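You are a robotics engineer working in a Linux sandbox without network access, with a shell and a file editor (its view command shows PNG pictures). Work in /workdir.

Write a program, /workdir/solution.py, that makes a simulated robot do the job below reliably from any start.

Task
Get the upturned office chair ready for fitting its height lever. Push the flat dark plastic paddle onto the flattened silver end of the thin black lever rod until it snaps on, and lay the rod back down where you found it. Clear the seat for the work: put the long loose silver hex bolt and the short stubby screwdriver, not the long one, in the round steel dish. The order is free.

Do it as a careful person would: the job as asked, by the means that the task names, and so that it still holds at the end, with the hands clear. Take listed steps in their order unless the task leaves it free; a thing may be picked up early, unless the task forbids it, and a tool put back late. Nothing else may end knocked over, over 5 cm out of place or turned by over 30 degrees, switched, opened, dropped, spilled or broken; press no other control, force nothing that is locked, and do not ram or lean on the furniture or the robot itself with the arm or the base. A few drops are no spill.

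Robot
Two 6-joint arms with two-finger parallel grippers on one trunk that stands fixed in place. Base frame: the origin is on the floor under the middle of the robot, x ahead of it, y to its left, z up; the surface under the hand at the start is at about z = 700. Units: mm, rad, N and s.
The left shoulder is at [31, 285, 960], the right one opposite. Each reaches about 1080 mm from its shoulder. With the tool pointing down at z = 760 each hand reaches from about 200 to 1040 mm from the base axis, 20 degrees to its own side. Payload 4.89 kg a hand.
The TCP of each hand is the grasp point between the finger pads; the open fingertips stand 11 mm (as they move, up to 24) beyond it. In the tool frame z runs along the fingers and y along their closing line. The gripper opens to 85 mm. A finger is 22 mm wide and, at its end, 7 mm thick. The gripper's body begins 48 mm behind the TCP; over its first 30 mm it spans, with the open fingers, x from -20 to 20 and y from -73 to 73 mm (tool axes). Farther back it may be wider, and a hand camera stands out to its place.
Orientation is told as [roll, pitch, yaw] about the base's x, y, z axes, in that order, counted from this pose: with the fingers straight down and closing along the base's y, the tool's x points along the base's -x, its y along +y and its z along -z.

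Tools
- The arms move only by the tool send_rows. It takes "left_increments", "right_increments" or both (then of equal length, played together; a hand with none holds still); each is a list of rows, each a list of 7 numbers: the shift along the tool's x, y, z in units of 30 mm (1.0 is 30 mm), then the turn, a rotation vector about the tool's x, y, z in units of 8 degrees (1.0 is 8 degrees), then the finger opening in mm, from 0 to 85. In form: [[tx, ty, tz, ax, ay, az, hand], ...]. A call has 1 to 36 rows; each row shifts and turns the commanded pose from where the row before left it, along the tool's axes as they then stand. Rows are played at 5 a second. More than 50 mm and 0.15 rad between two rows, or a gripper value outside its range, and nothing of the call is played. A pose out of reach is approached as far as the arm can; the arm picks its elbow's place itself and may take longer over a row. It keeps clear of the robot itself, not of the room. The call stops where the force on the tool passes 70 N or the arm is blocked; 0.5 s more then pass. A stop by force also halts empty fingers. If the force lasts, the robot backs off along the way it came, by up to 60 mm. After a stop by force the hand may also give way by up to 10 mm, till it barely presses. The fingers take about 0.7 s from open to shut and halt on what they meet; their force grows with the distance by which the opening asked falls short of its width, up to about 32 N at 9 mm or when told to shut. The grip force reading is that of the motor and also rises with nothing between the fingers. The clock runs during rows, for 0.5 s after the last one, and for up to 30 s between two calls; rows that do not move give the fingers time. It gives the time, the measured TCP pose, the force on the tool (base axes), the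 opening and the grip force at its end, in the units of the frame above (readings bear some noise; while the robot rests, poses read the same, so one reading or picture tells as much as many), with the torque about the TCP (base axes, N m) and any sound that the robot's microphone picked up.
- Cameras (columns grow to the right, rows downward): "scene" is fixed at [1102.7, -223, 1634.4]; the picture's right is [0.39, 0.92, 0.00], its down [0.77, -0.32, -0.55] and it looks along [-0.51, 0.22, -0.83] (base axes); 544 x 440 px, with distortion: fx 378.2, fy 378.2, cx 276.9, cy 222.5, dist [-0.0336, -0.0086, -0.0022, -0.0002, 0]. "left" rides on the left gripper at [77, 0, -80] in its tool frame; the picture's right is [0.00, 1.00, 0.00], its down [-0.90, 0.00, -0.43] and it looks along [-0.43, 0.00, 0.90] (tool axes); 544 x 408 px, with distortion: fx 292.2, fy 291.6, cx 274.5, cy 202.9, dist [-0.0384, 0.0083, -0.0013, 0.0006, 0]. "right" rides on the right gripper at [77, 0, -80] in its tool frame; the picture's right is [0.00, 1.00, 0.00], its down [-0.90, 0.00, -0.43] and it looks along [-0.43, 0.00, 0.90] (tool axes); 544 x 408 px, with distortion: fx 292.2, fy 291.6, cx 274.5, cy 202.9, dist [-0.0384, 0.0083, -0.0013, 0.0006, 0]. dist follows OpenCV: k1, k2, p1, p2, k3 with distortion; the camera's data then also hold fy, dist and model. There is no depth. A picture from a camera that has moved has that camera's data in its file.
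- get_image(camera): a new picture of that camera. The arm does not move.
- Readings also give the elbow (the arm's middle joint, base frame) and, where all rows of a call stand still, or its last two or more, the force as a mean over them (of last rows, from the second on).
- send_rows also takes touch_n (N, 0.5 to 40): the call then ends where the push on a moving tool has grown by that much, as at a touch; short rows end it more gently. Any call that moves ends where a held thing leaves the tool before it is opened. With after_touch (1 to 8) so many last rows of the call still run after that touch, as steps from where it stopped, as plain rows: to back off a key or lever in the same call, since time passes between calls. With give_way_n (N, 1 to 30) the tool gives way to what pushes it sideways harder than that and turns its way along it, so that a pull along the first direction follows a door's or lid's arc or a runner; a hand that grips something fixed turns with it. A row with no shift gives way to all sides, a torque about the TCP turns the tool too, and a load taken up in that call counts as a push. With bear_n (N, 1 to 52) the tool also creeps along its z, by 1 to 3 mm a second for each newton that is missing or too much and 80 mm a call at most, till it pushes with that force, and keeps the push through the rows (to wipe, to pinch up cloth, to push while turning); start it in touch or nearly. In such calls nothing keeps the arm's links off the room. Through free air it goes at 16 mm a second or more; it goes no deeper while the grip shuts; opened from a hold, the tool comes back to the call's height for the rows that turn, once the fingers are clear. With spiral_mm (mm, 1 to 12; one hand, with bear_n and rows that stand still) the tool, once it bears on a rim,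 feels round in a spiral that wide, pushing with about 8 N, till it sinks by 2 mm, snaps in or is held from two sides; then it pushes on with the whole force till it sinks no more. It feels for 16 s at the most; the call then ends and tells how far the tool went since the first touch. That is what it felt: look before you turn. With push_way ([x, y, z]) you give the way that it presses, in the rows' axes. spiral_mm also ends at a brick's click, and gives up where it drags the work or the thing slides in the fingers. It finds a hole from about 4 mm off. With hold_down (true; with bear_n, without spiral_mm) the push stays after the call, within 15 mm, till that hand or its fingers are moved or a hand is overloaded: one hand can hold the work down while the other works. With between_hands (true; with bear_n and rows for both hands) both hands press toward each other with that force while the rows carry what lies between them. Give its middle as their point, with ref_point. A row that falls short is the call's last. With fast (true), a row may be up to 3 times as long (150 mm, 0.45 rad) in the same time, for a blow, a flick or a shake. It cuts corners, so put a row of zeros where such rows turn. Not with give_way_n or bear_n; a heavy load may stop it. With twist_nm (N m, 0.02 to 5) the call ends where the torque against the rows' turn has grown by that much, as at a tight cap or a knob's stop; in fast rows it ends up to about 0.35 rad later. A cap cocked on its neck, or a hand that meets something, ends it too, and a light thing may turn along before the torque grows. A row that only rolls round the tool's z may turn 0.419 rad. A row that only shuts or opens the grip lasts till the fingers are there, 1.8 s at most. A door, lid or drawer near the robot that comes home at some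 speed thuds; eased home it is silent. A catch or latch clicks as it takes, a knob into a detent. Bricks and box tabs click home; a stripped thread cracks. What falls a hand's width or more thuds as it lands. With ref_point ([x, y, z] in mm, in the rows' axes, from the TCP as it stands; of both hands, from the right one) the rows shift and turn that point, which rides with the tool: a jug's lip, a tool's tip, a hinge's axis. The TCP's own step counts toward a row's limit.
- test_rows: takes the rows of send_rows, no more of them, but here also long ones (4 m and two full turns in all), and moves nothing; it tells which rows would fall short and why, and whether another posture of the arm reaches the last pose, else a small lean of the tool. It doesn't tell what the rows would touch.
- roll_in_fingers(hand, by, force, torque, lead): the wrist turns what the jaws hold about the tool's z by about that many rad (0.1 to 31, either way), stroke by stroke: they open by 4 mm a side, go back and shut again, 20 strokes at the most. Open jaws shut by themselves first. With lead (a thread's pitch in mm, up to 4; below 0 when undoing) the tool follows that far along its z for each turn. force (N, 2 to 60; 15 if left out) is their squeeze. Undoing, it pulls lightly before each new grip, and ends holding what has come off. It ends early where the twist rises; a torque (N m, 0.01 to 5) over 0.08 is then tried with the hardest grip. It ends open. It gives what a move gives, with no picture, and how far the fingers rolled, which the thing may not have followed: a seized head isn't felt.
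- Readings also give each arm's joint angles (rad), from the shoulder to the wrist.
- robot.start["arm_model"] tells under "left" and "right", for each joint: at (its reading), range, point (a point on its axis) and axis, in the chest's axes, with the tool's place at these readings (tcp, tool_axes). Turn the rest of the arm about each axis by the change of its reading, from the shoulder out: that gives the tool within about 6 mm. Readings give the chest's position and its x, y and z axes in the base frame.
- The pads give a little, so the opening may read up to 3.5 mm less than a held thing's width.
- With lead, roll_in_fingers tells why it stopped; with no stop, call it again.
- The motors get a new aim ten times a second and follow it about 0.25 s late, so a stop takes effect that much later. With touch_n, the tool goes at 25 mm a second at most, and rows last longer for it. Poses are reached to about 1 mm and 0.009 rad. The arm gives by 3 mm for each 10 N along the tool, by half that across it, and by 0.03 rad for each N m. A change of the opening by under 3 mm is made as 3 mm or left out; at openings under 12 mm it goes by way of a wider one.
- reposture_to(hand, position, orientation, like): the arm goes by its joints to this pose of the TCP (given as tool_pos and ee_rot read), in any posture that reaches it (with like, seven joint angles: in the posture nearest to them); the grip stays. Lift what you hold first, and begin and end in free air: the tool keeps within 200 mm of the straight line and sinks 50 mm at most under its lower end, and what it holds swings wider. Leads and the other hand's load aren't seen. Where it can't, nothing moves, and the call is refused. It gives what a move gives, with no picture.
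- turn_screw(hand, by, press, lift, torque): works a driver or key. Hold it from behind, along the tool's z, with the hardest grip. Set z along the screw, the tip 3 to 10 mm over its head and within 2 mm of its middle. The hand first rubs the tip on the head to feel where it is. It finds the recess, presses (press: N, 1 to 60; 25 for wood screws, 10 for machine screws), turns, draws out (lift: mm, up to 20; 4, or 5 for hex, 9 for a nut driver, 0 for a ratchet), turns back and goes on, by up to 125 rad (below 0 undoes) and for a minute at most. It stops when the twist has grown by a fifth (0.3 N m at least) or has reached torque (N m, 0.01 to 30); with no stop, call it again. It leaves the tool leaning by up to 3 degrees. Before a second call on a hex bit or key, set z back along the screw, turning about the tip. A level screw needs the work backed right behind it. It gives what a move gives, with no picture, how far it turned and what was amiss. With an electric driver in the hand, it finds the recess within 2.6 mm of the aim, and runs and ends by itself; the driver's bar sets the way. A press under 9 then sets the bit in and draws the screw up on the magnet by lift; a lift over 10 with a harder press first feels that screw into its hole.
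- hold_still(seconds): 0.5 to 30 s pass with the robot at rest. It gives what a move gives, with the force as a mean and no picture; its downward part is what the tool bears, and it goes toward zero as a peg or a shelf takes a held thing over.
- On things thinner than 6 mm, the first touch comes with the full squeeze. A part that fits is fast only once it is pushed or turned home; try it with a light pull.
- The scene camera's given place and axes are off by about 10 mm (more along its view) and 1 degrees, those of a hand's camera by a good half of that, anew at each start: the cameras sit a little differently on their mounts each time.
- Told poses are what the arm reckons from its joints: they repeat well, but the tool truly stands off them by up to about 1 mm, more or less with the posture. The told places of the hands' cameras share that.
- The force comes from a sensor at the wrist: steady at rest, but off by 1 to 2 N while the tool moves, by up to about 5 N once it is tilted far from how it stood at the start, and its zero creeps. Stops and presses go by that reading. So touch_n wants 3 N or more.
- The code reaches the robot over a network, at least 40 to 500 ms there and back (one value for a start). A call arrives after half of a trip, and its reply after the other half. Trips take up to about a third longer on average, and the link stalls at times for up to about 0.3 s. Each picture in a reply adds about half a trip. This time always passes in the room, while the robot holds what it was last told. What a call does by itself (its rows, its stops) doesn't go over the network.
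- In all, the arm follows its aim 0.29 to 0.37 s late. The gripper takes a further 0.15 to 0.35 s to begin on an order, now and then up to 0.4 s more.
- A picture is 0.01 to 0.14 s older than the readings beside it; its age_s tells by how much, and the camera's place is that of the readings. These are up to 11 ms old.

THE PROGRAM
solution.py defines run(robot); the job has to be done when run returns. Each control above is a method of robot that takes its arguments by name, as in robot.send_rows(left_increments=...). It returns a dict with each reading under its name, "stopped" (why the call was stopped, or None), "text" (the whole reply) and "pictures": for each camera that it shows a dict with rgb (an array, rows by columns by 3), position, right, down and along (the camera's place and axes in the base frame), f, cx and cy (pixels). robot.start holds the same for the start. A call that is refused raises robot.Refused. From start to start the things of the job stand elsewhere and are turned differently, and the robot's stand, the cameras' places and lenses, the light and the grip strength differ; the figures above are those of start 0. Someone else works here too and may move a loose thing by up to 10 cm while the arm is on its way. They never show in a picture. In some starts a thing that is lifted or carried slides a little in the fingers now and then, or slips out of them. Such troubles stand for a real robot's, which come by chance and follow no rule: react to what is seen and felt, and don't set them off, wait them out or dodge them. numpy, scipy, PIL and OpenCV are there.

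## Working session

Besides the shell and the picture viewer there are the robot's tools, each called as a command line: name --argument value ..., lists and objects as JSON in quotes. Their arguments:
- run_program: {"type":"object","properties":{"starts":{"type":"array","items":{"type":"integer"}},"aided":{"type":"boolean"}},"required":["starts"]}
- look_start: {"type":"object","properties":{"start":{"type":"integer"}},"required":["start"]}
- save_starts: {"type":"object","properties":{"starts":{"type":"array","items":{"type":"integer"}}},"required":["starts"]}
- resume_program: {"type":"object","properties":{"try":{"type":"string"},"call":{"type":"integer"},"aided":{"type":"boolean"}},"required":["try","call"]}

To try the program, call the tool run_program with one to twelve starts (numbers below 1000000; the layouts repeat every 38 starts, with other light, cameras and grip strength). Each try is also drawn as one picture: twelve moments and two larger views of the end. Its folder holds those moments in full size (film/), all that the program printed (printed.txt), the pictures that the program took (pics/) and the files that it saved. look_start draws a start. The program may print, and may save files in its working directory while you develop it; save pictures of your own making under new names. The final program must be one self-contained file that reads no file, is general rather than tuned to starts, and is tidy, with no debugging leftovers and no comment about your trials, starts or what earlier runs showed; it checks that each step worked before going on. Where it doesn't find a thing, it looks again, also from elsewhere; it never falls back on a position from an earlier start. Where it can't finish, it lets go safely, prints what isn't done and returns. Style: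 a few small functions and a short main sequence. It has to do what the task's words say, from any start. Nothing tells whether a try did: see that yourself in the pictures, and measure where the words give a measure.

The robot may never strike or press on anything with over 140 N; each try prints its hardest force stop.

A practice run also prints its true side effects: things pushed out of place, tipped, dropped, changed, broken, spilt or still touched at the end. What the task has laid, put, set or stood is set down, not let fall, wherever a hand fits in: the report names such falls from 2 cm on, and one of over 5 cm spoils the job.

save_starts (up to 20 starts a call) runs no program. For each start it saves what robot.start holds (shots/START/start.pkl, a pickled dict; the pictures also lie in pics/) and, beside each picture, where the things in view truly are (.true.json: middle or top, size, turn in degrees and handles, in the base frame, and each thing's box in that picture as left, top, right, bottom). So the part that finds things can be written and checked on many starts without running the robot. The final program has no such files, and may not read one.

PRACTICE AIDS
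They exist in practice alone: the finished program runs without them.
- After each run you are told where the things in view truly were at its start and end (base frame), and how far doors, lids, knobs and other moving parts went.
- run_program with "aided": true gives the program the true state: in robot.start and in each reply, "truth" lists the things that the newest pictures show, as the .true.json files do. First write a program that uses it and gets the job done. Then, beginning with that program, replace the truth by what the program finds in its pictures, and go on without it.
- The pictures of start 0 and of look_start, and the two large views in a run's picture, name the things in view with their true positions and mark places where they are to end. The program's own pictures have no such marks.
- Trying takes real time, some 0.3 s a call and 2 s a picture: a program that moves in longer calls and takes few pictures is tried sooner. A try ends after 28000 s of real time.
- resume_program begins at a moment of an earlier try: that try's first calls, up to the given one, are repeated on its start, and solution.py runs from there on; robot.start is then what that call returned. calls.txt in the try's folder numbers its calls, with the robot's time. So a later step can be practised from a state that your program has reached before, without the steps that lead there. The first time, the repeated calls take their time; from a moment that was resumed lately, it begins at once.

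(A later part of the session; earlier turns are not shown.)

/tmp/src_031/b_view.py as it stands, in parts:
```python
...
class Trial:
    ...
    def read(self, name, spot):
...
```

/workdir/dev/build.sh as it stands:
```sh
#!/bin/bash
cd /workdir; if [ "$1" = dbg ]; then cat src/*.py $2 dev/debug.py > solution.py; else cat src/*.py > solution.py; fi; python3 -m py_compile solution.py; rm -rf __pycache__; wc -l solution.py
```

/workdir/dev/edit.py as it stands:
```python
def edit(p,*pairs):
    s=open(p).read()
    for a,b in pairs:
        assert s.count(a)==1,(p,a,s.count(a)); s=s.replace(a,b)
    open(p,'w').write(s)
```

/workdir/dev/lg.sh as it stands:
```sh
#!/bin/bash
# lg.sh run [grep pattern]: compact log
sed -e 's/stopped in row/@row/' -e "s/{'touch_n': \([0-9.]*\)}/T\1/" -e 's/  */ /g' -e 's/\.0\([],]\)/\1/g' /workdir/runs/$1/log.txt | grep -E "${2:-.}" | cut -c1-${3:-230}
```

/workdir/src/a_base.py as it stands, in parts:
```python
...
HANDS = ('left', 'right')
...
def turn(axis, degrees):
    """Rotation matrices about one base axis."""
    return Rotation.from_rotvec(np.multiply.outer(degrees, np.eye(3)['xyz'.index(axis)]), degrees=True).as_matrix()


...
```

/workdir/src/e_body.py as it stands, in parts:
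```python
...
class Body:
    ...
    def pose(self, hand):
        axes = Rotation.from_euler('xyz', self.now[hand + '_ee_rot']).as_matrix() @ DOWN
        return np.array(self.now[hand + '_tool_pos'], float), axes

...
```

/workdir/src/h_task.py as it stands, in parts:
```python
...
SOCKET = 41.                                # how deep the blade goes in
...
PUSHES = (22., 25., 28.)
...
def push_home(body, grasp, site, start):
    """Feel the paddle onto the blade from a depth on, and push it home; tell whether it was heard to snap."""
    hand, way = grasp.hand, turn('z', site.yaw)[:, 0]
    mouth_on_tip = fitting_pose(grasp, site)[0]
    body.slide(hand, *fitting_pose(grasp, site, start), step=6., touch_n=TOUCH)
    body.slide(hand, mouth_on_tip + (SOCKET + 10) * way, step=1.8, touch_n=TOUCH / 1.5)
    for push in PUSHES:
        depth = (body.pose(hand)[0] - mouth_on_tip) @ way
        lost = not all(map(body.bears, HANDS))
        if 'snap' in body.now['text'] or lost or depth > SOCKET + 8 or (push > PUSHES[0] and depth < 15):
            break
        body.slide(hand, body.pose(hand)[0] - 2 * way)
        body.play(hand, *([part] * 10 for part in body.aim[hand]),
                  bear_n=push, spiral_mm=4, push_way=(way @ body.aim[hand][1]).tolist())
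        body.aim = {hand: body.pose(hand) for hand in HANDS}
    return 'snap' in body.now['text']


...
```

```bash
cd /workdir && ls runs | tail -30; for r in 039_start150 039_start149; do echo == $r; dev/lg.sh $r '.' 210 | awk '/PUSH/{f=1} f{print} /^fast/{f=0}' | head -50; done
```

```text
029_start138
029_start139
029_start140
029_start141
029_start142
029_start143
029_start144
029_start145
029_start146
030_start140
031_start140
032_start140
033_start140
034_start140
035_start140
036_start140
037_start140
038_start140
039_start147
039_start148
039_start149
039_start150
039_start151
039_start152
039_start153
039_start154
039_start155
039_start156
039_start157
039_start158
== 039_start150
#102 PUSH (563.6,-135.5,745 y19.7 s0.00)
 #103 t254 right 3r T6.0 [ 509.9 -155.6 761.4] F [-0.6 -0.1 -0.3] gap 46.0 36.4 
 #104 t256 right 33r T4.0 [ 517.5 -152.2 761.2] F [-0.3 0. -0.5] gap 46.0 36.9 @row 8 (right hand): TOUCH
 #105 t258 right 1r [ 515.8 -153.5 761.3] F [ 0.3 -0.1 -0.2] gap 46.0 36.7 
 #106 t271 right 10r {'bear_n': 22, 'spiral_mm': 4} [ 536.9 -145. 742.6] F [-1. -0.8 0.4] gap 46.0 36.7 the right tool went since the first touch: [17.1, 6.5, -18.3] @row 10 (right hand): it sank and bears agai
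 #107 t272 right 1r [ 535.2 -146.4 742.6] F [ 0.5 -0.1 -0.1] gap 46.0 36.7 
 #108 t282 right 10r {'bear_n': 25, 'spiral_mm': 4} [ 547.8 -141.2 748.6] F [-0.1 -0.9 0.1] gap 46.0 36.9 right hand out of reach, approached as far as the arm can: row 10 (row 10: the arm would meet the robot'
 #109 t283 right 1r [ 546.4 -142.4 748.7] F [ 1. -0.2 -0.5] gap 46.0 36.7 
 #110 t296 right 10r {'bear_n': 28, 'spiral_mm': 4} [ 548. -141.2 748.9] F [-0.5 -1.2 0.1] gap 46.0 36.3 right hand out of reach, approached as far as the arm can: row 1, 2, 3, 4, 5, 6, 7, 8, 9, 10 (row 1: the 
pushed False
 #111 t298 right 1r [ 547.3 -141.7 748.8] F [ 0.9 -0.2 -0.6] gap 46.0 35.9 
 #112 t299 right 1r [ 546.2 -142.4 749. ] F [ 0.8 -0.2 -0.6] gap 46.0 36.2 
 #113 t300 right 1r [ 545. -142. 748.8] F [ 1. 0. -0.4] gap 46.0 36.0 
 #114 t301 right 1r [ 544. -142.5 748.8] F [ 1. -0.3 -0.3] gap 46.0 36.5 
 #115 t303 right 1r [ 542.5 -143.2 748.7] F [ 0.8 0.1 -0.5] gap 46.0 37.4 
 #116 t304 right 1r [ 541.7 -143.9 748.6] F [ 1.1 -0.3 -0.5] gap 46.0 36.2 
 #117 t305 right 1r [ 540.3 -143.5 748.7] F [ 1. -0.1 -0.7] gap 46.0 36.9 
 #118 t306 right 1r [ 539.8 -144.1 748.8] F [ 1.1 -0.1 -0.3] gap 46.0 36.4 
 #119 t308 right 1r [ 538.8 -144.7 748.7] F [ 1. 0.1 -0.6] gap 46.0 36.6 
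 #120 t309 right 1r [ 537.5 -145.3 748.8] F [ 1. -0.1 -0.5] gap 46.0 36.3 
 #121 t310 right 1r [ 536.2 -145.1 748.8] F [ 1. -0.1 -0.7] gap 46.0 36.8 
 #122 t312 right 1r [ 535.2 -145.6 748.9] F [ 1. 0.1 -0.6] gap 46.0 36.8 
fast False
#159 PUSH (563.6,-135.5,745 y19.7 s0.00)
 #160 t400 right 3r T6.0 [ 509.4 -156.2 760.9] F [-0.1 0.1 -0.6] gap 46.0 36.7 
 #161 t407 right 33r T4.0 [ 556.9 -139.2 760.4] F [-1.1 0.1 -1. ] gap 46.0 36.6 @row 31 (right hand): TOUCH
 #162 t408 right 1r [ 554.6 -140.3 761.2] F [ 0.3 0.8 -0.8] gap 46.0 36.3 
 #163 t414 right 10r {'bear_n': 22, 'spiral_mm': 4} [ 565.5 -135.8 761.5] F [-1.5 -0.4 -1. ] gap 46.0 36.0 the right tool went since the first touch: [6.5, 2.7, 1] heard: snap @row 10 (right hand): it sank and 
pushed True
 #164 t415 right 1r [ 565.2 -136.1 761.3] F [ 1.7 1.1 -1.1] gap 46.0 36.6 
 #165 t417 right 1r [ 563.9 -136.3 761.2] F [ 3.1 0.9 -0.4] gap 46.0 36.2 
 #166 t418 right 1r [ 563.3 -137.1 761.7] F [ 5.4 2.2 -2.1] gap 46.0 36.4 
 #167 t419 right 1r [ 564.8 -135.9 761.1] F [ 1.4 0.3 -0.8] gap 46.0 36.2 
fast True
== 039_start149
#128 PUSH (515.7,-135.9,745 y44.6 s0.00)
 #129 t292 right 3r T6.0 [ 472.4 -176.9 761. ] F [-0.4 0.7 -0.1] gap 46.4 40.7 
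 #130 t300 right 33r T4.0 [ 514.4 -135.1 761. ] F [-0.6 -0.7 -2.7] gap 46.4 41.1 
pushed False
 #131 t301 right 1r [ 514.4 -135.2 761. ] F [-0.5 -0.6 -2.4] gap 46.4 41.7 
 #132 t302 right 1r [ 513.3 -137.1 760.4] F [-0.3 -0.3 -1.2] gap 46.4 41.2 
 #133 t303 right 1r [ 512.5 -137.7 761.2] F [-0.3 0.1 -0.8] gap 46.4 41.3 
 #134 t304 right 1r [ 511.8 -138.4 760.8] F [-0.4 0.8 -0.4] gap 46.4 41.5 
 #135 t305 right 1r [ 511. -139. 761.4] F [ 0.1 1. -0.6] gap 46.4 41.2 
 #136 t306 right 1r [ 510.1 -139.6 760.9] F [ 0.3 1.1 -0.2] gap 46.4 40.9 
 #137 t307 right 1r [ 508.9 -141.6 760.9] F [ 0. 0.8 -0.2] gap 46.4 41.6 
 #138 t308 right 1r [ 508.2 -142.1 760.8] F [-0.1 -0.1 -0.7] gap 46.4 41.3 
 #139 t309 right 1r [ 507.5 -142.7 760.8] F [0.3 0.6 0.5] gap 46.4 41.5 
 #140 t310 right 1r [ 506.5 -143.4 761.6] F [0.1 0. 0. ] gap 46.4 41.6 
 #141 t311 right 1r [ 505.8 -143.9 761.4] F [0.1 0. 0.6] gap 46.4 41.3 
 #142 t312 right 1r [ 504.8 -145.5 761.5] F [-0.4 -0.2 0.5] gap 46.4 41.6 
fast False
#179 PUSH (515.7,-135.9,745 y44.6 s0.00)
 #180 t392 right 3r T6.0 [ 473. -176.2 761.9] F [-0.1 0.3 0.6] gap 46.1 42.1 
 #181 t394 right 33r T4.0 [ 479.5 -170. 761.6] F [-0.6 0.9 0. ] gap 46.1 41.7 @row 8 (right hand): TOUCH
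 #182 t395 right 1r [ 477.5 -171. 762.5] F [ 0.1 1. -0.3] gap 46.1 42.0 
 #183 t416 right 10r {'bear_n': 22, 'spiral_mm': 4} [ 533.8 -112.8 748.8] F [-0.9 -0.7 -2.3] gap 46.1 42.1 the right tool went since the first touch: [52.8, 55.3, -12.7]
pushed False
 #184 t418 right 1r [ 533.1 -113.3 749.2] F [-0.2 0.7 -2.1] gap 46.1 41.7 
 #185 t418 right 1r [ 532.6 -114.6 749.4] F [-0.3 1.2 -2.2] gap 46.1 41.7 
 #186 t420 right 1r [ 531.3 -116. 749.3] F [-1. 0.1 -3.3] gap 46.1 41.9 
 #187 t421 right 1r [ 530.3 -116.2 749.8] F [-0.1 0.4 -3. ] gap 46.1 41.6 
 #188 t422 right 1r [ 529.7 -116.9 749.4] F [-0.7 0.4 -1.4] gap 46.1 41.6 
 #189 t423 right 1r [ 528.8 -117.9 749.7] F [-0.4 1.1 -2. ] gap 46.1 41.8 
 #190 t424 right 1r [ 528.1 -118.3 749.2] F [-0.7 0.7 -1.2] gap 46.1 41.6 
 #191 t425 right 1r [ 527.6 -119.6 749.8] F [-0.7 0.7 -1.7] gap 46.1 42.1 
 #192 t426 right 1r [ 526.5 -120.3 749.9] F [ 0.4 1.4 -1.6] gap 46.1 41.8 
 #193 t427 right 1r [ 525.1 -121.3 749.7] F [-0.6 1.2 0.1] gap 46.1 41.7 
 #194 t428 right 1r [ 524.1 -122.1 750.1] F [-0.2 1.1 -0.6] gap 46.1 41.1 
 #195 t429 right 1r [ 523.4 -122.6 749.9] F [-0.2 1. 0. ] gap 46.1 41.6 
fast False
#232 PUSH (515.7,-135.9,745 y44.6 s0.00)
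 #233 t510 right 3r T6.0 [ 474.6 -176.5 760.9] F [-0.6 1.2 0.1] gap 46.1 41.8 
 #234 t517 right 33r T4.0 [ 509.5 -141.7 760.5] F [-0.7 0.3 0. ] gap 46.1 41.1 @row 30 (right hand): TOUCH
 #235 t518 right 1r [ 507.7 -143. 760.5] F [-0.3 0. 0.3] gap 46.1 41.4 
 #236 t522 right 10r {'bear_n': 22, 'spiral_mm': 4} [ 516.2 -133.9 760.3] F [-0.8 -0.2 0. ] gap 46.1 41.2 the right tool went since the first touch: [5.2, 6.1, -0.3] heard: snap @row 10 (right hand): it sank an
pushed True
 #237 t523 right 1r [ 515.8 -134.4 760.2] F [1.3 1.3 0.1] gap 46.1 40.9 
 #238 t524 right 1r [ 515. -135. 760.3] F [ 3.4 3.2 -0.1] gap 46.1 41.6 
 #239 t525 right 1r [ 516.5 -134.1 760.2] F [ 0.3 0.7 -0.1] gap 46.1 41.6 
fast True
```

```bash
cd /workdir && python3 - <<'E'
exec(open('dev/edit.py').read())
edit('src/h_task.py',
("""        depth = (body.pose(hand)[0] - mouth_on_tip) @ way
        lost = not all(map(body.bears, HANDS))
        if 'snap' in body.now['text'] or lost or depth > SOCKET + 8 or (push > PUSHES[0] and depth < 15):
            break
""","""        depth, *aside = (body.pose(hand)[0] - mouth_on_tip) @ turn('z', site.yaw)
        missed = np.hypot(*aside) > 11 or depth > SOCKET + 8 or (push > PUSHES[0] and depth < 15)
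        if 'snap' in body.now['text'] or missed or not all(map(body.bears, HANDS)):
            break
"""))
E
dev/build.sh dbg
```

```text
1574 solution.py
```

run_program --starts '[106,108,159,160,162,163,164,165,166,167,168,169]'

```text
start 106: the program ran to its end; ended at 323 s after 138 calls; force stops 0; side effects: none; picture: runs/040_start106/film.png
truly, at the start (base frame, mm): height lever rod middle [586.0, -24.0, 708.0], turned -90.0 degrees; hex bolt middle [1035.0, 25.0, 779.0], turned -104.0 degrees; steel parts dish middle [573.0, 263.0, 721.0], turned 149.0 degrees; stubby screwdriver middle [984.0, 352.0, 786.0], turned 77.0 degrees; lever paddle middle [641.0, -200.0, 707.0], turned -90.0 degrees; castor middle [893.0, 290.0, 1229.0], turned -90.0 degrees; third castor wheel middle [893.0, 287.0, 1245.0], turned to -0.0 degrees (shut 0.0, open 360.0); sponge middle [795.0, -310.0, 716.0]; tool drawer middle [667.0, 164.0, 591.0], slid to 0.0 (shut 0.0, open 330.0)
truly, at the end (base frame, mm): height lever rod middle [587.0, -24.0, 708.0], turned -90.0 degrees; hex bolt middle [585.0, 258.0, 723.0], turned -121.0 degrees; steel parts dish middle [573.0, 263.0, 721.0], turned 149.0 degrees; stubby screwdriver middle [556.0, 267.0, 730.0], turned -75.0 degrees
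truly, parts that move: third castor wheel turns from 0 (shut) to 360 (open) degrees: -0 at the start, -0 to -0 on the way, -0 at the end; tool drawer slides from 0 (shut) to 330 (open) mm: 0 at the start, 0 to 0 on the way, 0 at the end; worn castor wheel turns from 0 (shut) to 360 (open) degrees: -0 at the start, -0 to -0 on the way, -0 at the end; tilt tension knob turns from 0 (shut) to 2160 (open) degrees: 720 at the start, 720 to 720 on the way, 720 at the end; gas lift socket turns from 0 (shut) to 12 (open) degrees: -0 at the start, -0 to -0 on the way, -0 at the end; lever keeper screw turns from 0 (shut) to 1080 (open) degrees: 0 at the start, 0 to 0 on the way, 0 at the end; gas lift column slides from 0 (shut) to 100 (open) mm: 69.2 at the start, 69.2 to 69.4 on the way, 69.4 at the end; five-star base turns from 0 (shut) to 360 (open) degrees: -0 at the start, -0 to -0 on the way, -0 at the end

start 108: the program ran to its end; ended at 422 s after 185 calls; force stops 0; side effects: none; picture: runs/040_start108/film.png
truly, at the start (base frame, mm): height lever rod middle [586.0, -124.0, 708.0], turned -90.0 degrees; hex bolt middle [1054.0, -107.0, 779.0], turned -155.0 degrees; steel parts dish middle [747.0, 58.0, 721.0], turned -92.0 degrees; stubby screwdriver middle [975.0, 153.0, 786.0], turned -160.0 degrees; castor middle [893.0, 190.0, 1229.0], turned -90.0 degrees; third castor wheel middle [893.0, 187.0, 1245.0], turned to -0.0 degrees (shut 0.0, open 360.0); lever paddle middle [641.0, -300.0, 707.0], turned -90.0 degrees; sponge middle [795.0, -410.0, 716.0]; parts drawer middle [667.0, -470.0, 591.0], slid to 0.0 (shut 0.0, open 330.0)
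truly, at the end (base frame, mm): height lever rod middle [582.0, -123.0, 708.0], turned -89.0 degrees; hex bolt middle [764.0, 55.0, 723.0], turned -122.0 degrees; steel parts dish middle [747.0, 58.0, 721.0], turned -92.0 degrees; stubby screwdriver middle [732.0, 54.0, 730.0], turned -75.0 degrees
truly, parts that move: third castor wheel turns from 0 (shut) to 360 (open) degrees: -0 at the start, -0 to -0 on the way, -0 at the end; parts drawer slides from 0 (shut) to 330 (open) mm: 0 at the start, 0 to 0 on the way, 0 at the end; tool drawer slides from 0 (shut) to 330 (open) mm: 0 at the start, 0 to 0 on the way, 0 at the end; worn castor wheel turns from 0 (shut) to 360 (open) degrees: -0 at the start, -0 to -0 on the way, -0 at the end; tilt tension knob turns from 0 (shut) to 2160 (open) degrees: 720 at the start, 720 to 720 on the way, 720 at the end; gas lift socket turns from 0 (shut) to 12 (open) degrees: -0 at the start, -0 to -0 on the way, -0 at the end; gas lift column slides from 0 (shut) to 100 (open) mm: 69.2 at the start, 69.2 to 69.4 on the way, 69.4 at the end; lever keeper screw turns from 0 (shut) to 1080 (open) degrees: 0 at the start, 0 to 0 on the way, 0 at the end

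start 159: the program ran to its end; ended at 471 s after 190 calls; force stops 0; side effects: none; picture: runs/040_start159/film.png
truly, at the start (base frame, mm): height lever rod middle [536.0, -24.0, 708.0], turned -90.0 degrees; hex bolt middle [936.0, 385.0, 779.0], turned 109.0 degrees; steel parts dish middle [677.0, 182.0, 721.0], turned 117.0 degrees; stubby screwdriver middle [979.0, 107.0, 786.0], turned 120.0 degrees; lever paddle middle [591.0, -200.0, 707.0], turned -90.0 degrees; castor middle [843.0, 290.0, 1229.0], turned -90.0 degrees; third castor wheel middle [843.0, 287.0, 1245.0], turned to -0.0 degrees (shut 0.0, open 360.0); sponge middle [745.0, -310.0, 716.0]; worn castor middle [941.0, -24.0, 1229.0], turned -90.0 degrees
truly, at the end (base frame, mm): height lever rod middle [535.0, -25.0, 708.0], turned -90.0 degrees; hex bolt middle [697.0, 192.0, 723.0], turned 90.0 degrees; steel parts dish middle [677.0, 182.0, 721.0], turned 117.0 degrees; stubby screwdriver middle [665.0, 193.0, 730.0], turned 61.0 degrees
truly, parts that move: third castor wheel turns from 0 (shut) to 360 (open) degrees: -0 at the start, -0 to -0 on the way, -0 at the end; tool drawer slides from 0 (shut) to 330 (open) mm: 0 at the start, 0 to 0 on the way, 0 at the end; worn castor wheel turns from 0 (shut) to 360 (open) degrees: -0 at the start, -0 to -0 on the way, -0 at the end; tilt tension knob turns from 0 (shut) to 2160 (open) degrees: 720 at the start, 720 to 720 on the way, 720 at the end; gas lift socket turns from 0 (shut) to 12 (open) degrees: -0 at the start, -0 to -0 on the way, -0 at the end; gas lift column slides from 0 (shut) to 100 (open) mm: 69.2 at the start, 69.2 to 69.4 on the way, 69.4 at the end; lever keeper screw turns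 from 0 (shut) to 1080 (open) degrees: 0 at the start, 0 to 0 on the way, 0 at the end; keeper tab washer turns from 0 (shut) to 180 (open) degrees: -0 at the start, -0 to -0 on the way, -0 at the end

start 160: the program ran to its end; ended at 308 s after 135 calls; force stops 0; side effects: none; picture: runs/040_start160/film.png
truly, at the start (base frame, mm): height lever rod middle [536.0, -74.0, 708.0], turned -90.0 degrees; hex bolt middle [984.0, 293.0, 779.0], turned -75.0 degrees; steel parts dish middle [643.0, 36.0, 721.0], turned 175.0 degrees; stubby screwdriver middle [1011.0, 150.0, 786.0], turned -51.0 degrees; castor middle [843.0, 240.0, 1229.0], turned -90.0 degrees; sponge middle [745.0, -360.0, 716.0]; third castor wheel middle [843.0, 237.0, 1245.0], turned to -0.0 degrees (shut 0.0, open 360.0); lever paddle middle [591.0, -250.0, 707.0], turned -90.0 degrees; near left plate screw middle [1007.0, 246.0, 767.0], turned -75.0 degrees; cross-head screwdriver middle [1003.0, -244.0, 711.0], turned -22.0 degrees; worn castor middle [941.0, -74.0, 1229.0], turned -90.0 degrees; worn castor wheel middle [941.0, -77.0, 1245.0], turned to -0.0 degrees (shut 0.0, open 360.0); tilt tension knob middle [1085.0, 247.0, 864.0], turned to 720.0 degrees (shut 0.0, open 2160.0); gas lift socket middle [1100.0, 193.0, 849.0], turned to -0.0 degrees (shut 0.0, open 12.0); gas lift column middle [1108.0, 165.0, 1090.0], slid to 69.2 (shut 0.0, open 100.0)
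truly, at the end (base frame, mm): height lever rod middle [539.0, -74.0, 708.0], turned -90.0 degrees; hex bolt middle [660.0, 45.0, 723.0], turned -91.0 degrees; steel parts dish middle [643.0, 36.0, 721.0], turned 175.0 degrees; stubby screwdriver middle [629.0, 30.0, 730.0], turned -64.0 degrees
truly, parts that move: third castor wheel turns from 0 (shut) to 360 (open) degrees: -0 at the start, -0 to -0 on the way, -0 at the end; worn castor wheel turns from 0 (shut) to 360 (open) degrees: -0 at the start, -0 to -0 on the way, -0 at the end; tilt tension knob turns from 0 (shut) to 2160 (open) degrees: 720 at the start, 720 to 720 on the way, 720 at the end; gas lift socket turns from 0 (shut) to 12 (open) degrees: -0 at the start, -0 to -0 on the way, -0 at the end; gas lift column slides from 0 (shut) to 100 (open) mm: 69.2 at the start, 69.2 to 69.4 on the way, 69.4 at the end; tool drawer slides from 0 (shut) to 330 (open) mm: 0 at the start, 0 to 0 on the way, 0 at the end; lever keeper screw turns from 0 (shut) to 1080 (open) degrees: 0 at the start, 0 to 0 on the way, 0 at the end; keeper tab washer turns from 0 (shut) to 180 (open) degrees: -0 at the start, -0 to -0 on the way, -0 at the end

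start 162: the program ran to its end; ended at 354 s after 142 calls; force stops 0; side effects: none; picture: runs/040_start162/film.png
truly, at the start (base frame, mm): height lever rod middle [536.0, -24.0, 708.0], turned -90.0 degrees; hex bolt middle [981.0, 363.0, 779.0], turned -155.0 degrees; steel parts dish middle [677.0, 375.0, 721.0], turned -43.0 degrees; stubby screwdriver middle [990.0, 44.0, 786.0], turned -66.0 degrees; castor middle [843.0, 290.0, 1229.0], turned -90.0 degrees; third castor wheel middle [843.0, 287.0, 1245.0], turned to -0.0 degrees (shut 0.0, open 360.0); lever paddle middle [591.0, -200.0, 707.0], turned -90.0 degrees; near left plate screw middle [1007.0, 296.0, 767.0], turned -75.0 degrees; worn castor middle [941.0, -24.0, 1229.0], turned -90.0 degrees; tool drawer middle [617.0, 164.0, 591.0], slid to 0.0 (shut 0.0, open 330.0); worn castor wheel middle [941.0, -27.0, 1245.0], turned to -0.0 degrees (shut 0.0, open 360.0)
truly, at the end (base frame, mm): height lever rod middle [539.0, -25.0, 708.0], turned -89.0 degrees; hex bolt middle [697.0, 374.0, 723.0], turned -121.0 degrees; steel parts dish middle [677.0, 375.0, 721.0], turned -43.0 degrees; stubby screwdriver middle [664.0, 384.0, 730.0], turned -90.0 degrees
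truly, parts that move: third castor wheel turns from 0 (shut) to 360 (open) degrees: -0 at the start, -0 to -0 on the way, -0 at the end; tool drawer slides from 0 (shut) to 330 (open) mm: 0 at the start, 0 to 0 on the way, 0 at the end; worn castor wheel turns from 0 (shut) to 360 (open) degrees: -0 at the start, -0 to -0 on the way, -0 at the end; tilt tension knob turns from 0 (shut) to 2160 (open) degrees: 720 at the start, 720 to 720 on the way, 720 at the end; gas lift socket turns from 0 (shut) to 12 (open) degrees: -0 at the start, -0 to -0 on the way, -0 at the end; gas lift column slides from 0 (shut) to 100 (open) mm: 69.2 at the start, 69.2 to 69.4 on the way, 69.4 at the end; lever keeper screw turns from 0 (shut) to 1080 (open) degrees: 0 at the start, 0 to 0 on the way, 0 at the end; keeper tab washer turns from 0 (shut) to 180 (open) degrees: -0 at the start, -0 to -0 on the way, -0 at the end

start 163: the program ran to its end; ended at 308 s after 139 calls; force stops 0; side effects: none; picture: runs/040_start163/film.png
truly, at the start (base frame, mm): height lever rod middle [536.0, -24.0, 708.0], turned -90.0 degrees; hex bolt middle [929.0, 245.0, 779.0], turned -85.0 degrees; steel parts dish middle [630.0, 369.0, 721.0], turned 55.0 degrees; stubby screwdriver middle [1012.0, 163.0, 786.0], turned 144.0 degrees; castor middle [843.0, 290.0, 1229.0], turned -90.0 degrees; third castor wheel middle [843.0, 287.0, 1245.0], turned to -0.0 degrees (shut 0.0, open 360.0); lever paddle middle [591.0, -200.0, 707.0], turned -90.0 degrees; worn castor middle [941.0, -24.0, 1229.0], turned -90.0 degrees; worn castor wheel middle [941.0, -27.0, 1245.0], turned to -0.0 degrees (shut 0.0, open 360.0); sponge middle [745.0, -310.0, 716.0]
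truly, at the end (base frame, mm): height lever rod middle [539.0, -24.0, 708.0], turned -90.0 degrees; hex bolt middle [629.0, 347.0, 723.0], turned -46.0 degrees; steel parts dish middle [630.0, 369.0, 721.0], turned 55.0 degrees; stubby screwdriver middle [642.0, 383.0, 730.0], turned 135.0 degrees
truly, parts that move: third castor wheel turns from 0 (shut) to 360 (open) degrees: -0 at the start, -0 to -0 on the way, -0 at the end; worn castor wheel turns from 0 (shut) to 360 (open) degrees: -0 at the start, -0 to -0 on the way, -0 at the end; tool drawer slides from 0 (shut) to 330 (open) mm: 0 at the start, 0 to 0 on the way, 0 at the end; tilt tension knob turns from 0 (shut) to 2160 (open) degrees: 720 at the start, 720 to 720 on the way, 720 at the end; gas lift socket turns from 0 (shut) to 12 (open) degrees: -0 at the start, -0 to -0 on the way, -0 at the end; gas lift column slides from 0 (shut) to 100 (open) mm: 69.2 at the start, 69.2 to 69.4 on the way, 69.4 at the end; lever keeper screw turns from 0 (shut) to 1080 (open) degrees: 0 at the start, 0 to 0 on the way, 0 at the end; keeper tab washer turns from 0 (shut) to 180 (open) degrees: -0 at the start, -0 to -0 on the way, -0 at the end

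start 164: the program ran to its end; ended at 308 s after 144 calls; force stops 0; side effects: none; picture: runs/040_start164/film.png
truly, at the start (base frame, mm): height lever rod middle [536.0, -74.0, 708.0], turned -90.0 degrees; hex bolt middle [964.0, 285.0, 779.0], turned -10.0 degrees; steel parts dish middle [544.0, 238.0, 721.0], turned 173.0 degrees; stubby screwdriver middle [942.0, 61.0, 786.0], turned -161.0 degrees; castor middle [843.0, 240.0, 1229.0], turned -90.0 degrees; third castor wheel middle [843.0, 237.0, 1245.0], turned to -0.0 degrees (shut 0.0, open 360.0); lever paddle middle [591.0, -250.0, 707.0], turned -90.0 degrees; sponge middle [745.0, -360.0, 716.0]; cross-head screwdriver middle [1003.0, -244.0, 711.0], turned -22.0 degrees; worn castor middle [941.0, -74.0, 1229.0], turned -90.0 degrees; worn castor wheel middle [941.0, -77.0, 1245.0], turned to -0.0 degrees (shut 0.0, open 360.0); near left plate screw middle [1007.0, 246.0, 767.0], turned -75.0 degrees; tilt tension knob middle [1085.0, 247.0, 864.0], turned to 720.0 degrees (shut 0.0, open 2160.0)
truly, at the end (base frame, mm): height lever rod middle [538.0, -74.0, 708.0], turned -90.0 degrees; hex bolt middle [562.0, 236.0, 723.0], turned 59.0 degrees; steel parts dish middle [544.0, 238.0, 721.0], turned 173.0 degrees; stubby screwdriver middle [531.0, 239.0, 730.0], turned -90.0 degrees
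truly, parts that move: third castor wheel turns from 0 (shut) to 360 (open) degrees: -0 at the start, -0 to -0 on the way, -0 at the end; worn castor wheel turns from 0 (shut) to 360 (open) degrees: -0 at the start, -0 to -0 on the way, -0 at the end; tilt tension knob turns from 0 (shut) to 2160 (open) degrees: 720 at the start, 720 to 720 on the way, 720 at the end; tool drawer slides from 0 (shut) to 330 (open) mm: 0 at the start, 0 to 0 on the way, 0 at the end; gas lift socket turns from 0 (shut) to 12 (open) degrees: -0 at the start, -0 to -0 on the way, -0 at the end; lever keeper screw turns from 0 (shut) to 1080 (open) degrees: 0 at the start, 0 to 0 on the way, 0 at the end; keeper tab washer turns from 0 (shut) to 180 (open) degrees: -0 at the start, -0 to -0 on the way, -0 at the end; gas lift column slides from 0 (shut) to 100 (open) mm: 69.2 at the start, 69.2 to 69.4 on the way, 69.4 at the end

start 165: the program ran to its end; ended at 311 s after 145 calls; force stops 0; side effects: none; picture: runs/040_start165/film.png
truly, at the start (base frame, mm): height lever rod middle [586.0, -24.0, 708.0], turned -90.0 degrees; hex bolt middle [1015.0, 429.0, 779.0], turned 13.0 degrees; steel parts dish middle [664.0, 419.0, 721.0], turned 66.0 degrees; stubby screwdriver middle [1045.0, 229.0, 786.0], turned -64.0 degrees; lever paddle middle [641.0, -200.0, 707.0], turned -90.0 degrees; castor middle [893.0, 290.0, 1229.0], turned -90.0 degrees; third castor wheel middle [893.0, 287.0, 1245.0], turned to -0.0 degrees (shut 0.0, open 360.0); sponge middle [795.0, -310.0, 716.0]
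truly, at the end (base frame, mm): height lever rod middle [587.0, -24.0, 708.0], turned -90.0 degrees; hex bolt middle [676.0, 402.0, 723.0], turned -2.0 degrees; steel parts dish middle [664.0, 419.0, 721.0], turned 66.0 degrees; stubby screwdriver middle [663.0, 436.0, 730.0], turned -165.0 degrees
truly, parts that move: third castor wheel turns from 0 (shut) to 360 (open) degrees: -0 at the start, -0 to -0 on the way, -0 at the end; tool drawer slides from 0 (shut) to 330 (open) mm: 0 at the start, 0 to 0 on the way, 0 at the end; worn castor wheel turns from 0 (shut) to 360 (open) degrees: -0 at the start, -0 to -0 on the way, -0 at the end; tilt tension knob turns from 0 (shut) to 2160 (open) degrees: 720 at the start, 720 to 720 on the way, 720 at the end; gas lift socket turns from 0 (shut) to 12 (open) degrees: -0 at the start, -0 to -0 on the way, -0 at the end; lever keeper screw turns from 0 (shut) to 1080 (open) degrees: 0 at the start, 0 to 0 on the way, 0 at the end; keeper tab washer turns from 0 (shut) to 180 (open) degrees: -0 at the start, -0 to -0 on the way, -0 at the end; gas lift column slides from 0 (shut) to 100 (open) mm: 69.2 at the start, 69.2 to 69.4 on the way, 69.4 at the end

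start 166: the program ran to its end; ended at 339 s after 143 calls; force stops 0; side effects: none; picture: runs/040_start166/film.png
truly, at the start (base frame, mm): height lever rod middle [586.0, -24.0, 708.0], turned -90.0 degrees; hex bolt middle [1018.0, 221.0, 779.0], turned 164.0 degrees; steel parts dish middle [713.0, 107.0, 721.0], turned -116.0 degrees; stubby screwdriver middle [1007.0, 96.0, 786.0], turned -63.0 degrees; lever paddle middle [641.0, -200.0, 707.0], turned -90.0 degrees; sponge middle [795.0, -310.0, 716.0]; castor middle [893.0, 290.0, 1229.0], turned -90.0 degrees; third castor wheel middle [893.0, 287.0, 1245.0], turned to -0.0 degrees (shut 0.0, open 360.0); worn castor middle [991.0, -24.0, 1229.0], turned -90.0 degrees; worn castor wheel middle [991.0, -27.0, 1245.0], turned to -0.0 degrees (shut 0.0, open 360.0)
truly, at the end (base frame, mm): height lever rod middle [586.0, -24.0, 708.0], turned -90.0 degrees; hex bolt middle [732.0, 111.0, 723.0], turned 134.0 degrees; steel parts dish middle [713.0, 107.0, 721.0], turned -116.0 degrees; stubby screwdriver middle [696.0, 96.0, 730.0], turned 93.0 degrees
truly, parts that move: third castor wheel turns from 0 (shut) to 360 (open) degrees: -0 at the start, -0 to -0 on the way, 0 at the end; worn castor wheel turns from 0 (shut) to 360 (open) degrees: -0 at the start, -0 to -0 on the way, 0 at the end; tool drawer slides from 0 (shut) to 330 (open) mm: 0 at the start, 0 to 0 on the way, 0 at the end; tilt tension knob turns from 0 (shut) to 2160 (open) degrees: 720 at the start, 720 to 720 on the way, 720 at the end; gas lift socket turns from 0 (shut) to 12 (open) degrees: -0 at the start, -0 to -0 on the way, -0 at the end; lever keeper screw turns from 0 (shut) to 1080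 (open) degrees: 0 at the start, 0 to 0 on the way, 0 at the end; keeper tab washer turns from 0 (shut) to 180 (open) degrees: -0 at the start, -0 to -0 on the way, -0 at the end; five-star base turns from 0 (shut) to 360 (open) degrees: -0 at the start, -0 to -0 on the way, -0 at the end

start 167: the program ran to its end; ended at 317 s after 141 calls; force stops 0; side effects: none; picture: runs/040_start167/film.png
truly, at the start (base frame, mm): height lever rod middle [536.0, -124.0, 708.0], turned -90.0 degrees; hex bolt middle [1021.0, 113.0, 779.0], turned -112.0 degrees; steel parts dish middle [643.0, 246.0, 721.0], turned -97.0 degrees; stubby screwdriver middle [993.0, 0.0, 786.0], turned -110.0 degrees; lever paddle middle [591.0, -300.0, 707.0], turned -90.0 degrees; sponge middle [745.0, -410.0, 716.0]; castor middle [843.0, 190.0, 1229.0], turned -90.0 degrees; third castor wheel middle [843.0, 187.0, 1245.0], turned to -0.0 degrees (shut 0.0, open 360.0); cross-head screwdriver middle [1003.0, -294.0, 711.0], turned -22.0 degrees; spray bottle trigger middle [744.0, -767.0, 925.0], turned to -0.0 degrees (shut 0.0, open 20.0); parts drawer middle [617.0, -470.0, 591.0], slid to 0.0 (shut 0.0, open 330.0)
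truly, at the end (base frame, mm): height lever rod middle [537.0, -126.0, 708.0], turned -90.0 degrees; hex bolt middle [647.0, 256.0, 723.0], turned -123.0 degrees; steel parts dish middle [644.0, 245.0, 721.0], turned -97.0 degrees; stubby screwdriver middle [667.0, 221.0, 730.0], turned -135.0 degrees
truly, parts that move: third castor wheel turns from 0 (shut) to 360 (open) degrees: -0 at the start, -0 to -0 on the way, -0 at the end; spray bottle trigger turns from 0 (shut) to 20 (open) degrees: -0 at the start, -0 to -0 on the way, -0 at the end; parts drawer slides from 0 (shut) to 330 (open) mm: 0 at the start, 0 to 0 on the way, 0 at the end; tool drawer slides from 0 (shut) to 330 (open) mm: 0 at the start, 0 to 0 on the way, 0 at the end; worn castor wheel turns from 0 (shut) to 360 (open) degrees: -0 at the start, -0 to -0 on the way, -0 at the end; tilt tension knob turns from 0 (shut) to 2160 (open) degrees: 720 at the start, 720 to 720 on the way, 720 at the end; gas lift socket turns from 0 (shut) to 12 (open) degrees: -0 at the start, -0 to -0 on the way, -0 at the end; lever keeper screw turns from 0 (shut) to 1080 (open) degrees: 0 at the start, 0 to 0 on the way, 0 at the end

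start 168: the program ran to its end; ended at 354 s after 141 calls; force stops 0; side effects: none; picture: runs/040_start168/film.png
truly, at the start (base frame, mm): height lever rod middle [536.0, -24.0, 708.0], turned -90.0 degrees; hex bolt middle [883.0, 354.0, 779.0], turned -173.0 degrees; steel parts dish middle [542.0, 93.0, 721.0], turned 101.0 degrees; stubby screwdriver middle [954.0, 154.0, 786.0], turned -164.0 degrees; lever paddle middle [591.0, -200.0, 707.0], turned -90.0 degrees; sponge middle [745.0, -310.0, 716.0]; castor middle [843.0, 290.0, 1229.0], turned -90.0 degrees; third castor wheel middle [843.0, 287.0, 1245.0], turned to -0.0 degrees (shut 0.0, open 360.0); worn castor middle [941.0, -24.0, 1229.0], turned -90.0 degrees; worn castor wheel middle [941.0, -27.0, 1245.0], turned to -0.0 degrees (shut 0.0, open 360.0); cross-head screwdriver middle [1003.0, -194.0, 711.0], turned -22.0 degrees; tool drawer middle [617.0, 164.0, 591.0], slid to 0.0 (shut 0.0, open 330.0)
truly, at the end (base frame, mm): height lever rod middle [536.0, -23.0, 708.0], turned -90.0 degrees; hex bolt middle [558.0, 105.0, 723.0], turned 89.0 degrees; steel parts dish middle [542.0, 93.0, 721.0], turned 101.0 degrees; stubby screwdriver middle [529.0, 87.0, 730.0], turned -60.0 degrees
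truly, parts that move: third castor wheel turns from 0 (shut) to 360 (open) degrees: -0 at the start, -0 to -0 on the way, -0 at the end; worn castor wheel turns from 0 (shut) to 360 (open) degrees: -0 at the start, -0 to -0 on the way, -0 at the end; tool drawer slides from 0 (shut) to 330 (open) mm: 0 at the start, 0 to 0 on the way, 0 at the end; tilt tension knob turns from 0 (shut) to 2160 (open) degrees: 720 at the start, 720 to 720 on the way, 720 at the end; gas lift socket turns from 0 (shut) to 12 (open) degrees: -0 at the start, -0 to -0 on the way, -0 at the end; lever keeper screw turns from 0 (shut) to 1080 (open) degrees: 0 at the start, 0 to 0 on the way, 0 at the end; keeper tab washer turns from 0 (shut) to 180 (open) degrees: -0 at the start, -0 to -0 on the way, -0 at the end; gas lift column slides from 0 (shut) to 100 (open) mm: 69.2 at the start, 69.2 to 69.4 on the way, 69.4 at the end

start 169: the program ran to its end; ended at 355 s after 156 calls; force stops 0; side effects: none; picture: runs/040_start169/film.png
truly, at the start (base frame, mm): height lever rod middle [586.0, -24.0, 708.0], turned -90.0 degrees; hex bolt middle [997.0, 198.0, 779.0], turned 10.0 degrees; steel parts dish middle [600.0, 89.0, 721.0], turned 5.0 degrees; stubby screwdriver middle [995.0, 290.0, 786.0], turned -179.0 degrees; lever paddle middle [641.0, -200.0, 707.0], turned -90.0 degrees; castor middle [893.0, 290.0, 1229.0], turned -90.0 degrees; third castor wheel middle [893.0, 287.0, 1245.0], turned to -0.0 degrees (shut 0.0, open 360.0); sponge middle [795.0, -310.0, 716.0]; tool drawer middle [667.0, 164.0, 591.0], slid to 0.0 (shut 0.0, open 330.0)
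truly, at the end (base frame, mm): height lever rod middle [585.0, -26.0, 708.0], turned -91.0 degrees; hex bolt middle [621.0, 89.0, 723.0], turned 59.0 degrees; steel parts dish middle [600.0, 89.0, 721.0], turned 5.0 degrees; stubby screwdriver middle [586.0, 90.0, 730.0], turned -90.0 degrees
truly, parts that move: third castor wheel turns from 0 (shut) to 360 (open) degrees: -0 at the start, -0 to -0 on the way, -0 at the end; tool drawer slides from 0 (shut) to 330 (open) mm: 0 at the start, 0 to 0 on the way, 0 at the end; worn castor wheel turns from 0 (shut) to 360 (open) degrees: -0 at the start, -0 to -0 on the way, -0 at the end; tilt tension knob turns from 0 (shut) to 2160 (open) degrees: 720 at the start, 720 to 720 on the way, 720 at the end; gas lift socket turns from 0 (shut) to 12 (open) degrees: -0 at the start, -0 to -0 on the way, -0 at the end; gas lift column slides from 0 (shut) to 100 (open) mm: 69.2 at the start, 69.2 to 69.4 on the way, 69.4 at the end; lever keeper screw turns from 0 (shut) to 1080 (open) degrees: 0 at the start, 0 to 0 on the way, 0 at the end; keeper tab washer turns from 0 (shut) to 180 (open) degrees: -0 at the start, -0 to -0 on the way, -0 at the end
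```

```bash
cd /workdir; for s in 106 108 159 160 162 163 164 165 166 167 168 169; do echo "== $s"; dev/lg.sh 040_start$s 'PRINT|RAKE|SWEEP|swept|pushed|^fast|cpu|Trace' 150; done
```

```text
== 106
pushed True
fast True
PRINT Done.
cpu 20
== 108
pushed True
fast True
#97 RAKE bolt (1131.2,-58.9,770 y-150.6 s0.87) right 85 [1041.8 -59.4 989.7] [-115. -0. 0.]
#105 SWEEP right bolt [1041.8 -59.4 989.7] [ 9.7 0. -2.6] [-115. -0. 0.] -3.5
swept [0.3, 0, -0.9] [0.3, 0.1, -0.5]
PRINT Trouble: the bolt lay where no hand could take it.
PRINT Done.
cpu 33
== 159
pushed False
fast False
PRINT Trouble: the paddle did not go on.
pushed True
fast True
PRINT Done.
cpu 24
== 160
pushed True
fast True
PRINT Done.
cpu 18
== 162
pushed True
fast True
PRINT Done.
cpu 20
== 163
pushed True
fast True
PRINT Done.
cpu 21
== 164
pushed True
fast True
PRINT Done.
cpu 22
== 165
pushed True
fast True
PRINT Done.
cpu 20
== 166
pushed True
fast True
PRINT Done.
cpu 21
== 167
pushed True
fast True
PRINT Done.
cpu 19
== 168
pushed True
fast True
PRINT Done.
cpu 22
== 169
pushed True
fast True
PRINT Done.
cpu 22
```

View /workdir/runs/040_start108/film.png

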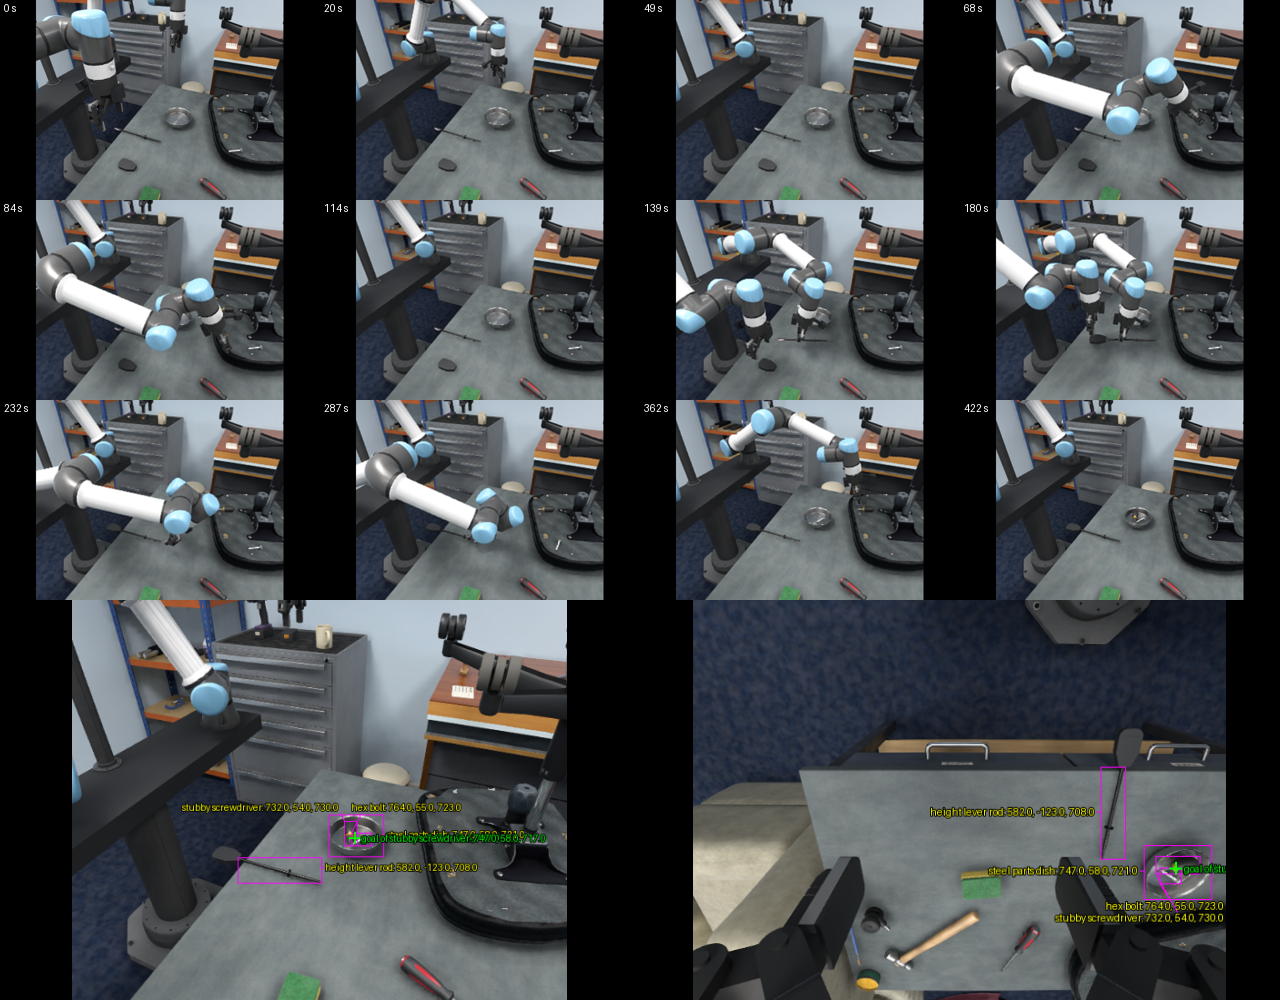

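```bash
cd /workdir && dev/lg.sh 040_start159 '.' 230 | awk '/PICK rod/{f=1} f{print} /PRINT Trouble/{c++; if(c==1){f=0}}' | grep -v ' 1r ' | head -60
```

```text
#87 PICK rod left tilt20 roll0 sk0 (-20, 7.2, 8, 30, 0, 0.0) hv90 c19
 #89 still rod True 
 #93 t228 left 3r [516.4 -25. 727.3] F [ 0. 0.2 -0.7] gap 8.0 24.7 
 #94 t229 left 4r [516.3 -24.8 747.5] F [ 0.2 0.6 -2.4] gap 8.0 24.6 
 #95 t232 left 9r [681.6 -87.2 765.2] F [ 0.3 -0.1 -2.3] gap 8.0 24.9 
#95 PICK paddle right tilt0 roll0 sk0 (-12, 7, 46, 66, 0, 0.0) hv90 c3
 #97 still paddle True 
 #101 t248 right 3r [ 578.8 -200.5 723.1] F [ 0.6 -0.5 0.4] gap 46.0 24.3 
 #102 t250 right 4r [ 579.1 -200.5 743.6] F [ 0.5 -0.6 -0.1] gap 46.0 24.5 
 #103 t254 right 10r [487.5 -85. 762. ] F [ 0.6 -0.2 0. ] gap 46.0 24.3 
#103 PUSH (562.7,-85.4,745 y-0.8 s0.00)
 #104 t255 right 3r T6.0 [504.5 -85.5 761.5] F [ 0.2 -0.6 0.3] gap 46.0 24.8 
 #105 t260 right 33r T4.0 [530.5 -85.9 761.2] F [0.2 0.2 0. ] gap 46.0 25.2 @row 17 (right hand): TOUCH
 #107 t278 right 10r {'bear_n': 22, 'spiral_mm': 4} [534.7 -86.2 757. ] F [-6.8 -0.2 1. ] gap 46.0 24.7 the right tool went since the first touch: [2, -0.6, -4.6]
 #109 t287 right 10r {'bear_n': 25, 'spiral_mm': 4} [567.5 -83.5 755.7] F [ 0.2 -0.1 -0.7] gap 46.0 24.7 the right tool went since the first touch: [34, 2.6, -1.2] @row 10 (left hand): the held thing left the tool
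pushed False
fast False
PRINT Trouble: the paddle did not go on.
#139 PICK rod left tilt0 roll0 sk0 (-20, 7.2, 8, 30, 0, 0.0) hv90 c7
 #142 still rod True 
 #146 t367 left 3r [720.5 -90.7 725.4] F [0.3 0.2 0.1] gap 8.0 25.5 
 #147 t369 left 4r [720.3 -90.6 745.4] F [ 0.7 0.1 -1.6] gap 8.0 24.3 
 #148 t370 left 2r [720.5 -87.8 763.7] F [ 0.2 0.2 -2.3] gap 8.0 25.3 
#148 PICK paddle right tilt30 roll0 sk0 (-12, 7, 46, 66, 0, 0.0) hv90 c18
 #150 still paddle True 
 #154 t387 right 3r [ 549.2 -142.9 726.5] F [1.4 0.2 0.8] gap 46.0 25.3 
 #155 t389 right 4r [ 550.1 -143. 746.1] F [0.7 0. 0.2] gap 46.0 24.8 
 #156 t391 right 5r [524.3 -84.1 764.8] F [1.1 0.3 0.5] gap 46.0 24.8 
#156 PUSH (602.7,-86,745 y-0.8 s0.00)
 #157 t393 right 3r T6.0 [540.9 -84.5 764.7] F [0.6 0. 0.7] gap 46.0 24.7 
 #158 t397 right 33r T4.0 [566.1 -84.8 763.9] F [ 0. -0.3 0.3] gap 46.0 23.9 @row 17 (right hand): TOUCH
 #160 t408 right 10r {'bear_n': 22, 'spiral_mm': 4} [600.2 -86.4 762.4] F [-0.5 0.5 0.6] gap 46.0 24.6 the right tool went since the first touch: [32.2, -1.7, -0.8] heard: snap @row 10 (right hand): it sank and bears again, or is 
pushed True
fast True
 #168 t427 left 12r [513.8 -24.4 748.9] F [ 0.8 0. -2. ] gap 8.0 25.1 
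#168 SET [513.5 -24.8 726. ]
 #169 t428 left 2r T6.0 [513.6 -24.5 740.7] F [ 0.3 0.2 -1.5] gap 8.0 24.7 
 #170 t432 left 25r T4.0 [514. -24.5 725.1] F [ 0.6 -0.3 -0.1] gap 8.0 24.5 @row 14 (left hand): TOUCH
 #176 sight lever r130 (532.8,-25.4,700 y-1.2 s0.93) 
 #178 sight dish r130 (674.7,179.8,700 y0.0 s0.80) 
 #182 sight bolt r130 (696.1,191.4,714 y87.3 s0.97) 
 #184 sight dish r130 (676.2,181.6,700 y0.0 s0.87) 
 #186 sight stubby r130 (663.6,190.9,714 y60.3 s1.10) 
 #188 sight lever r130 (532.9,-25.6,700 y-1.2 s0.92) 
PRINT Done.
cpu 24
```

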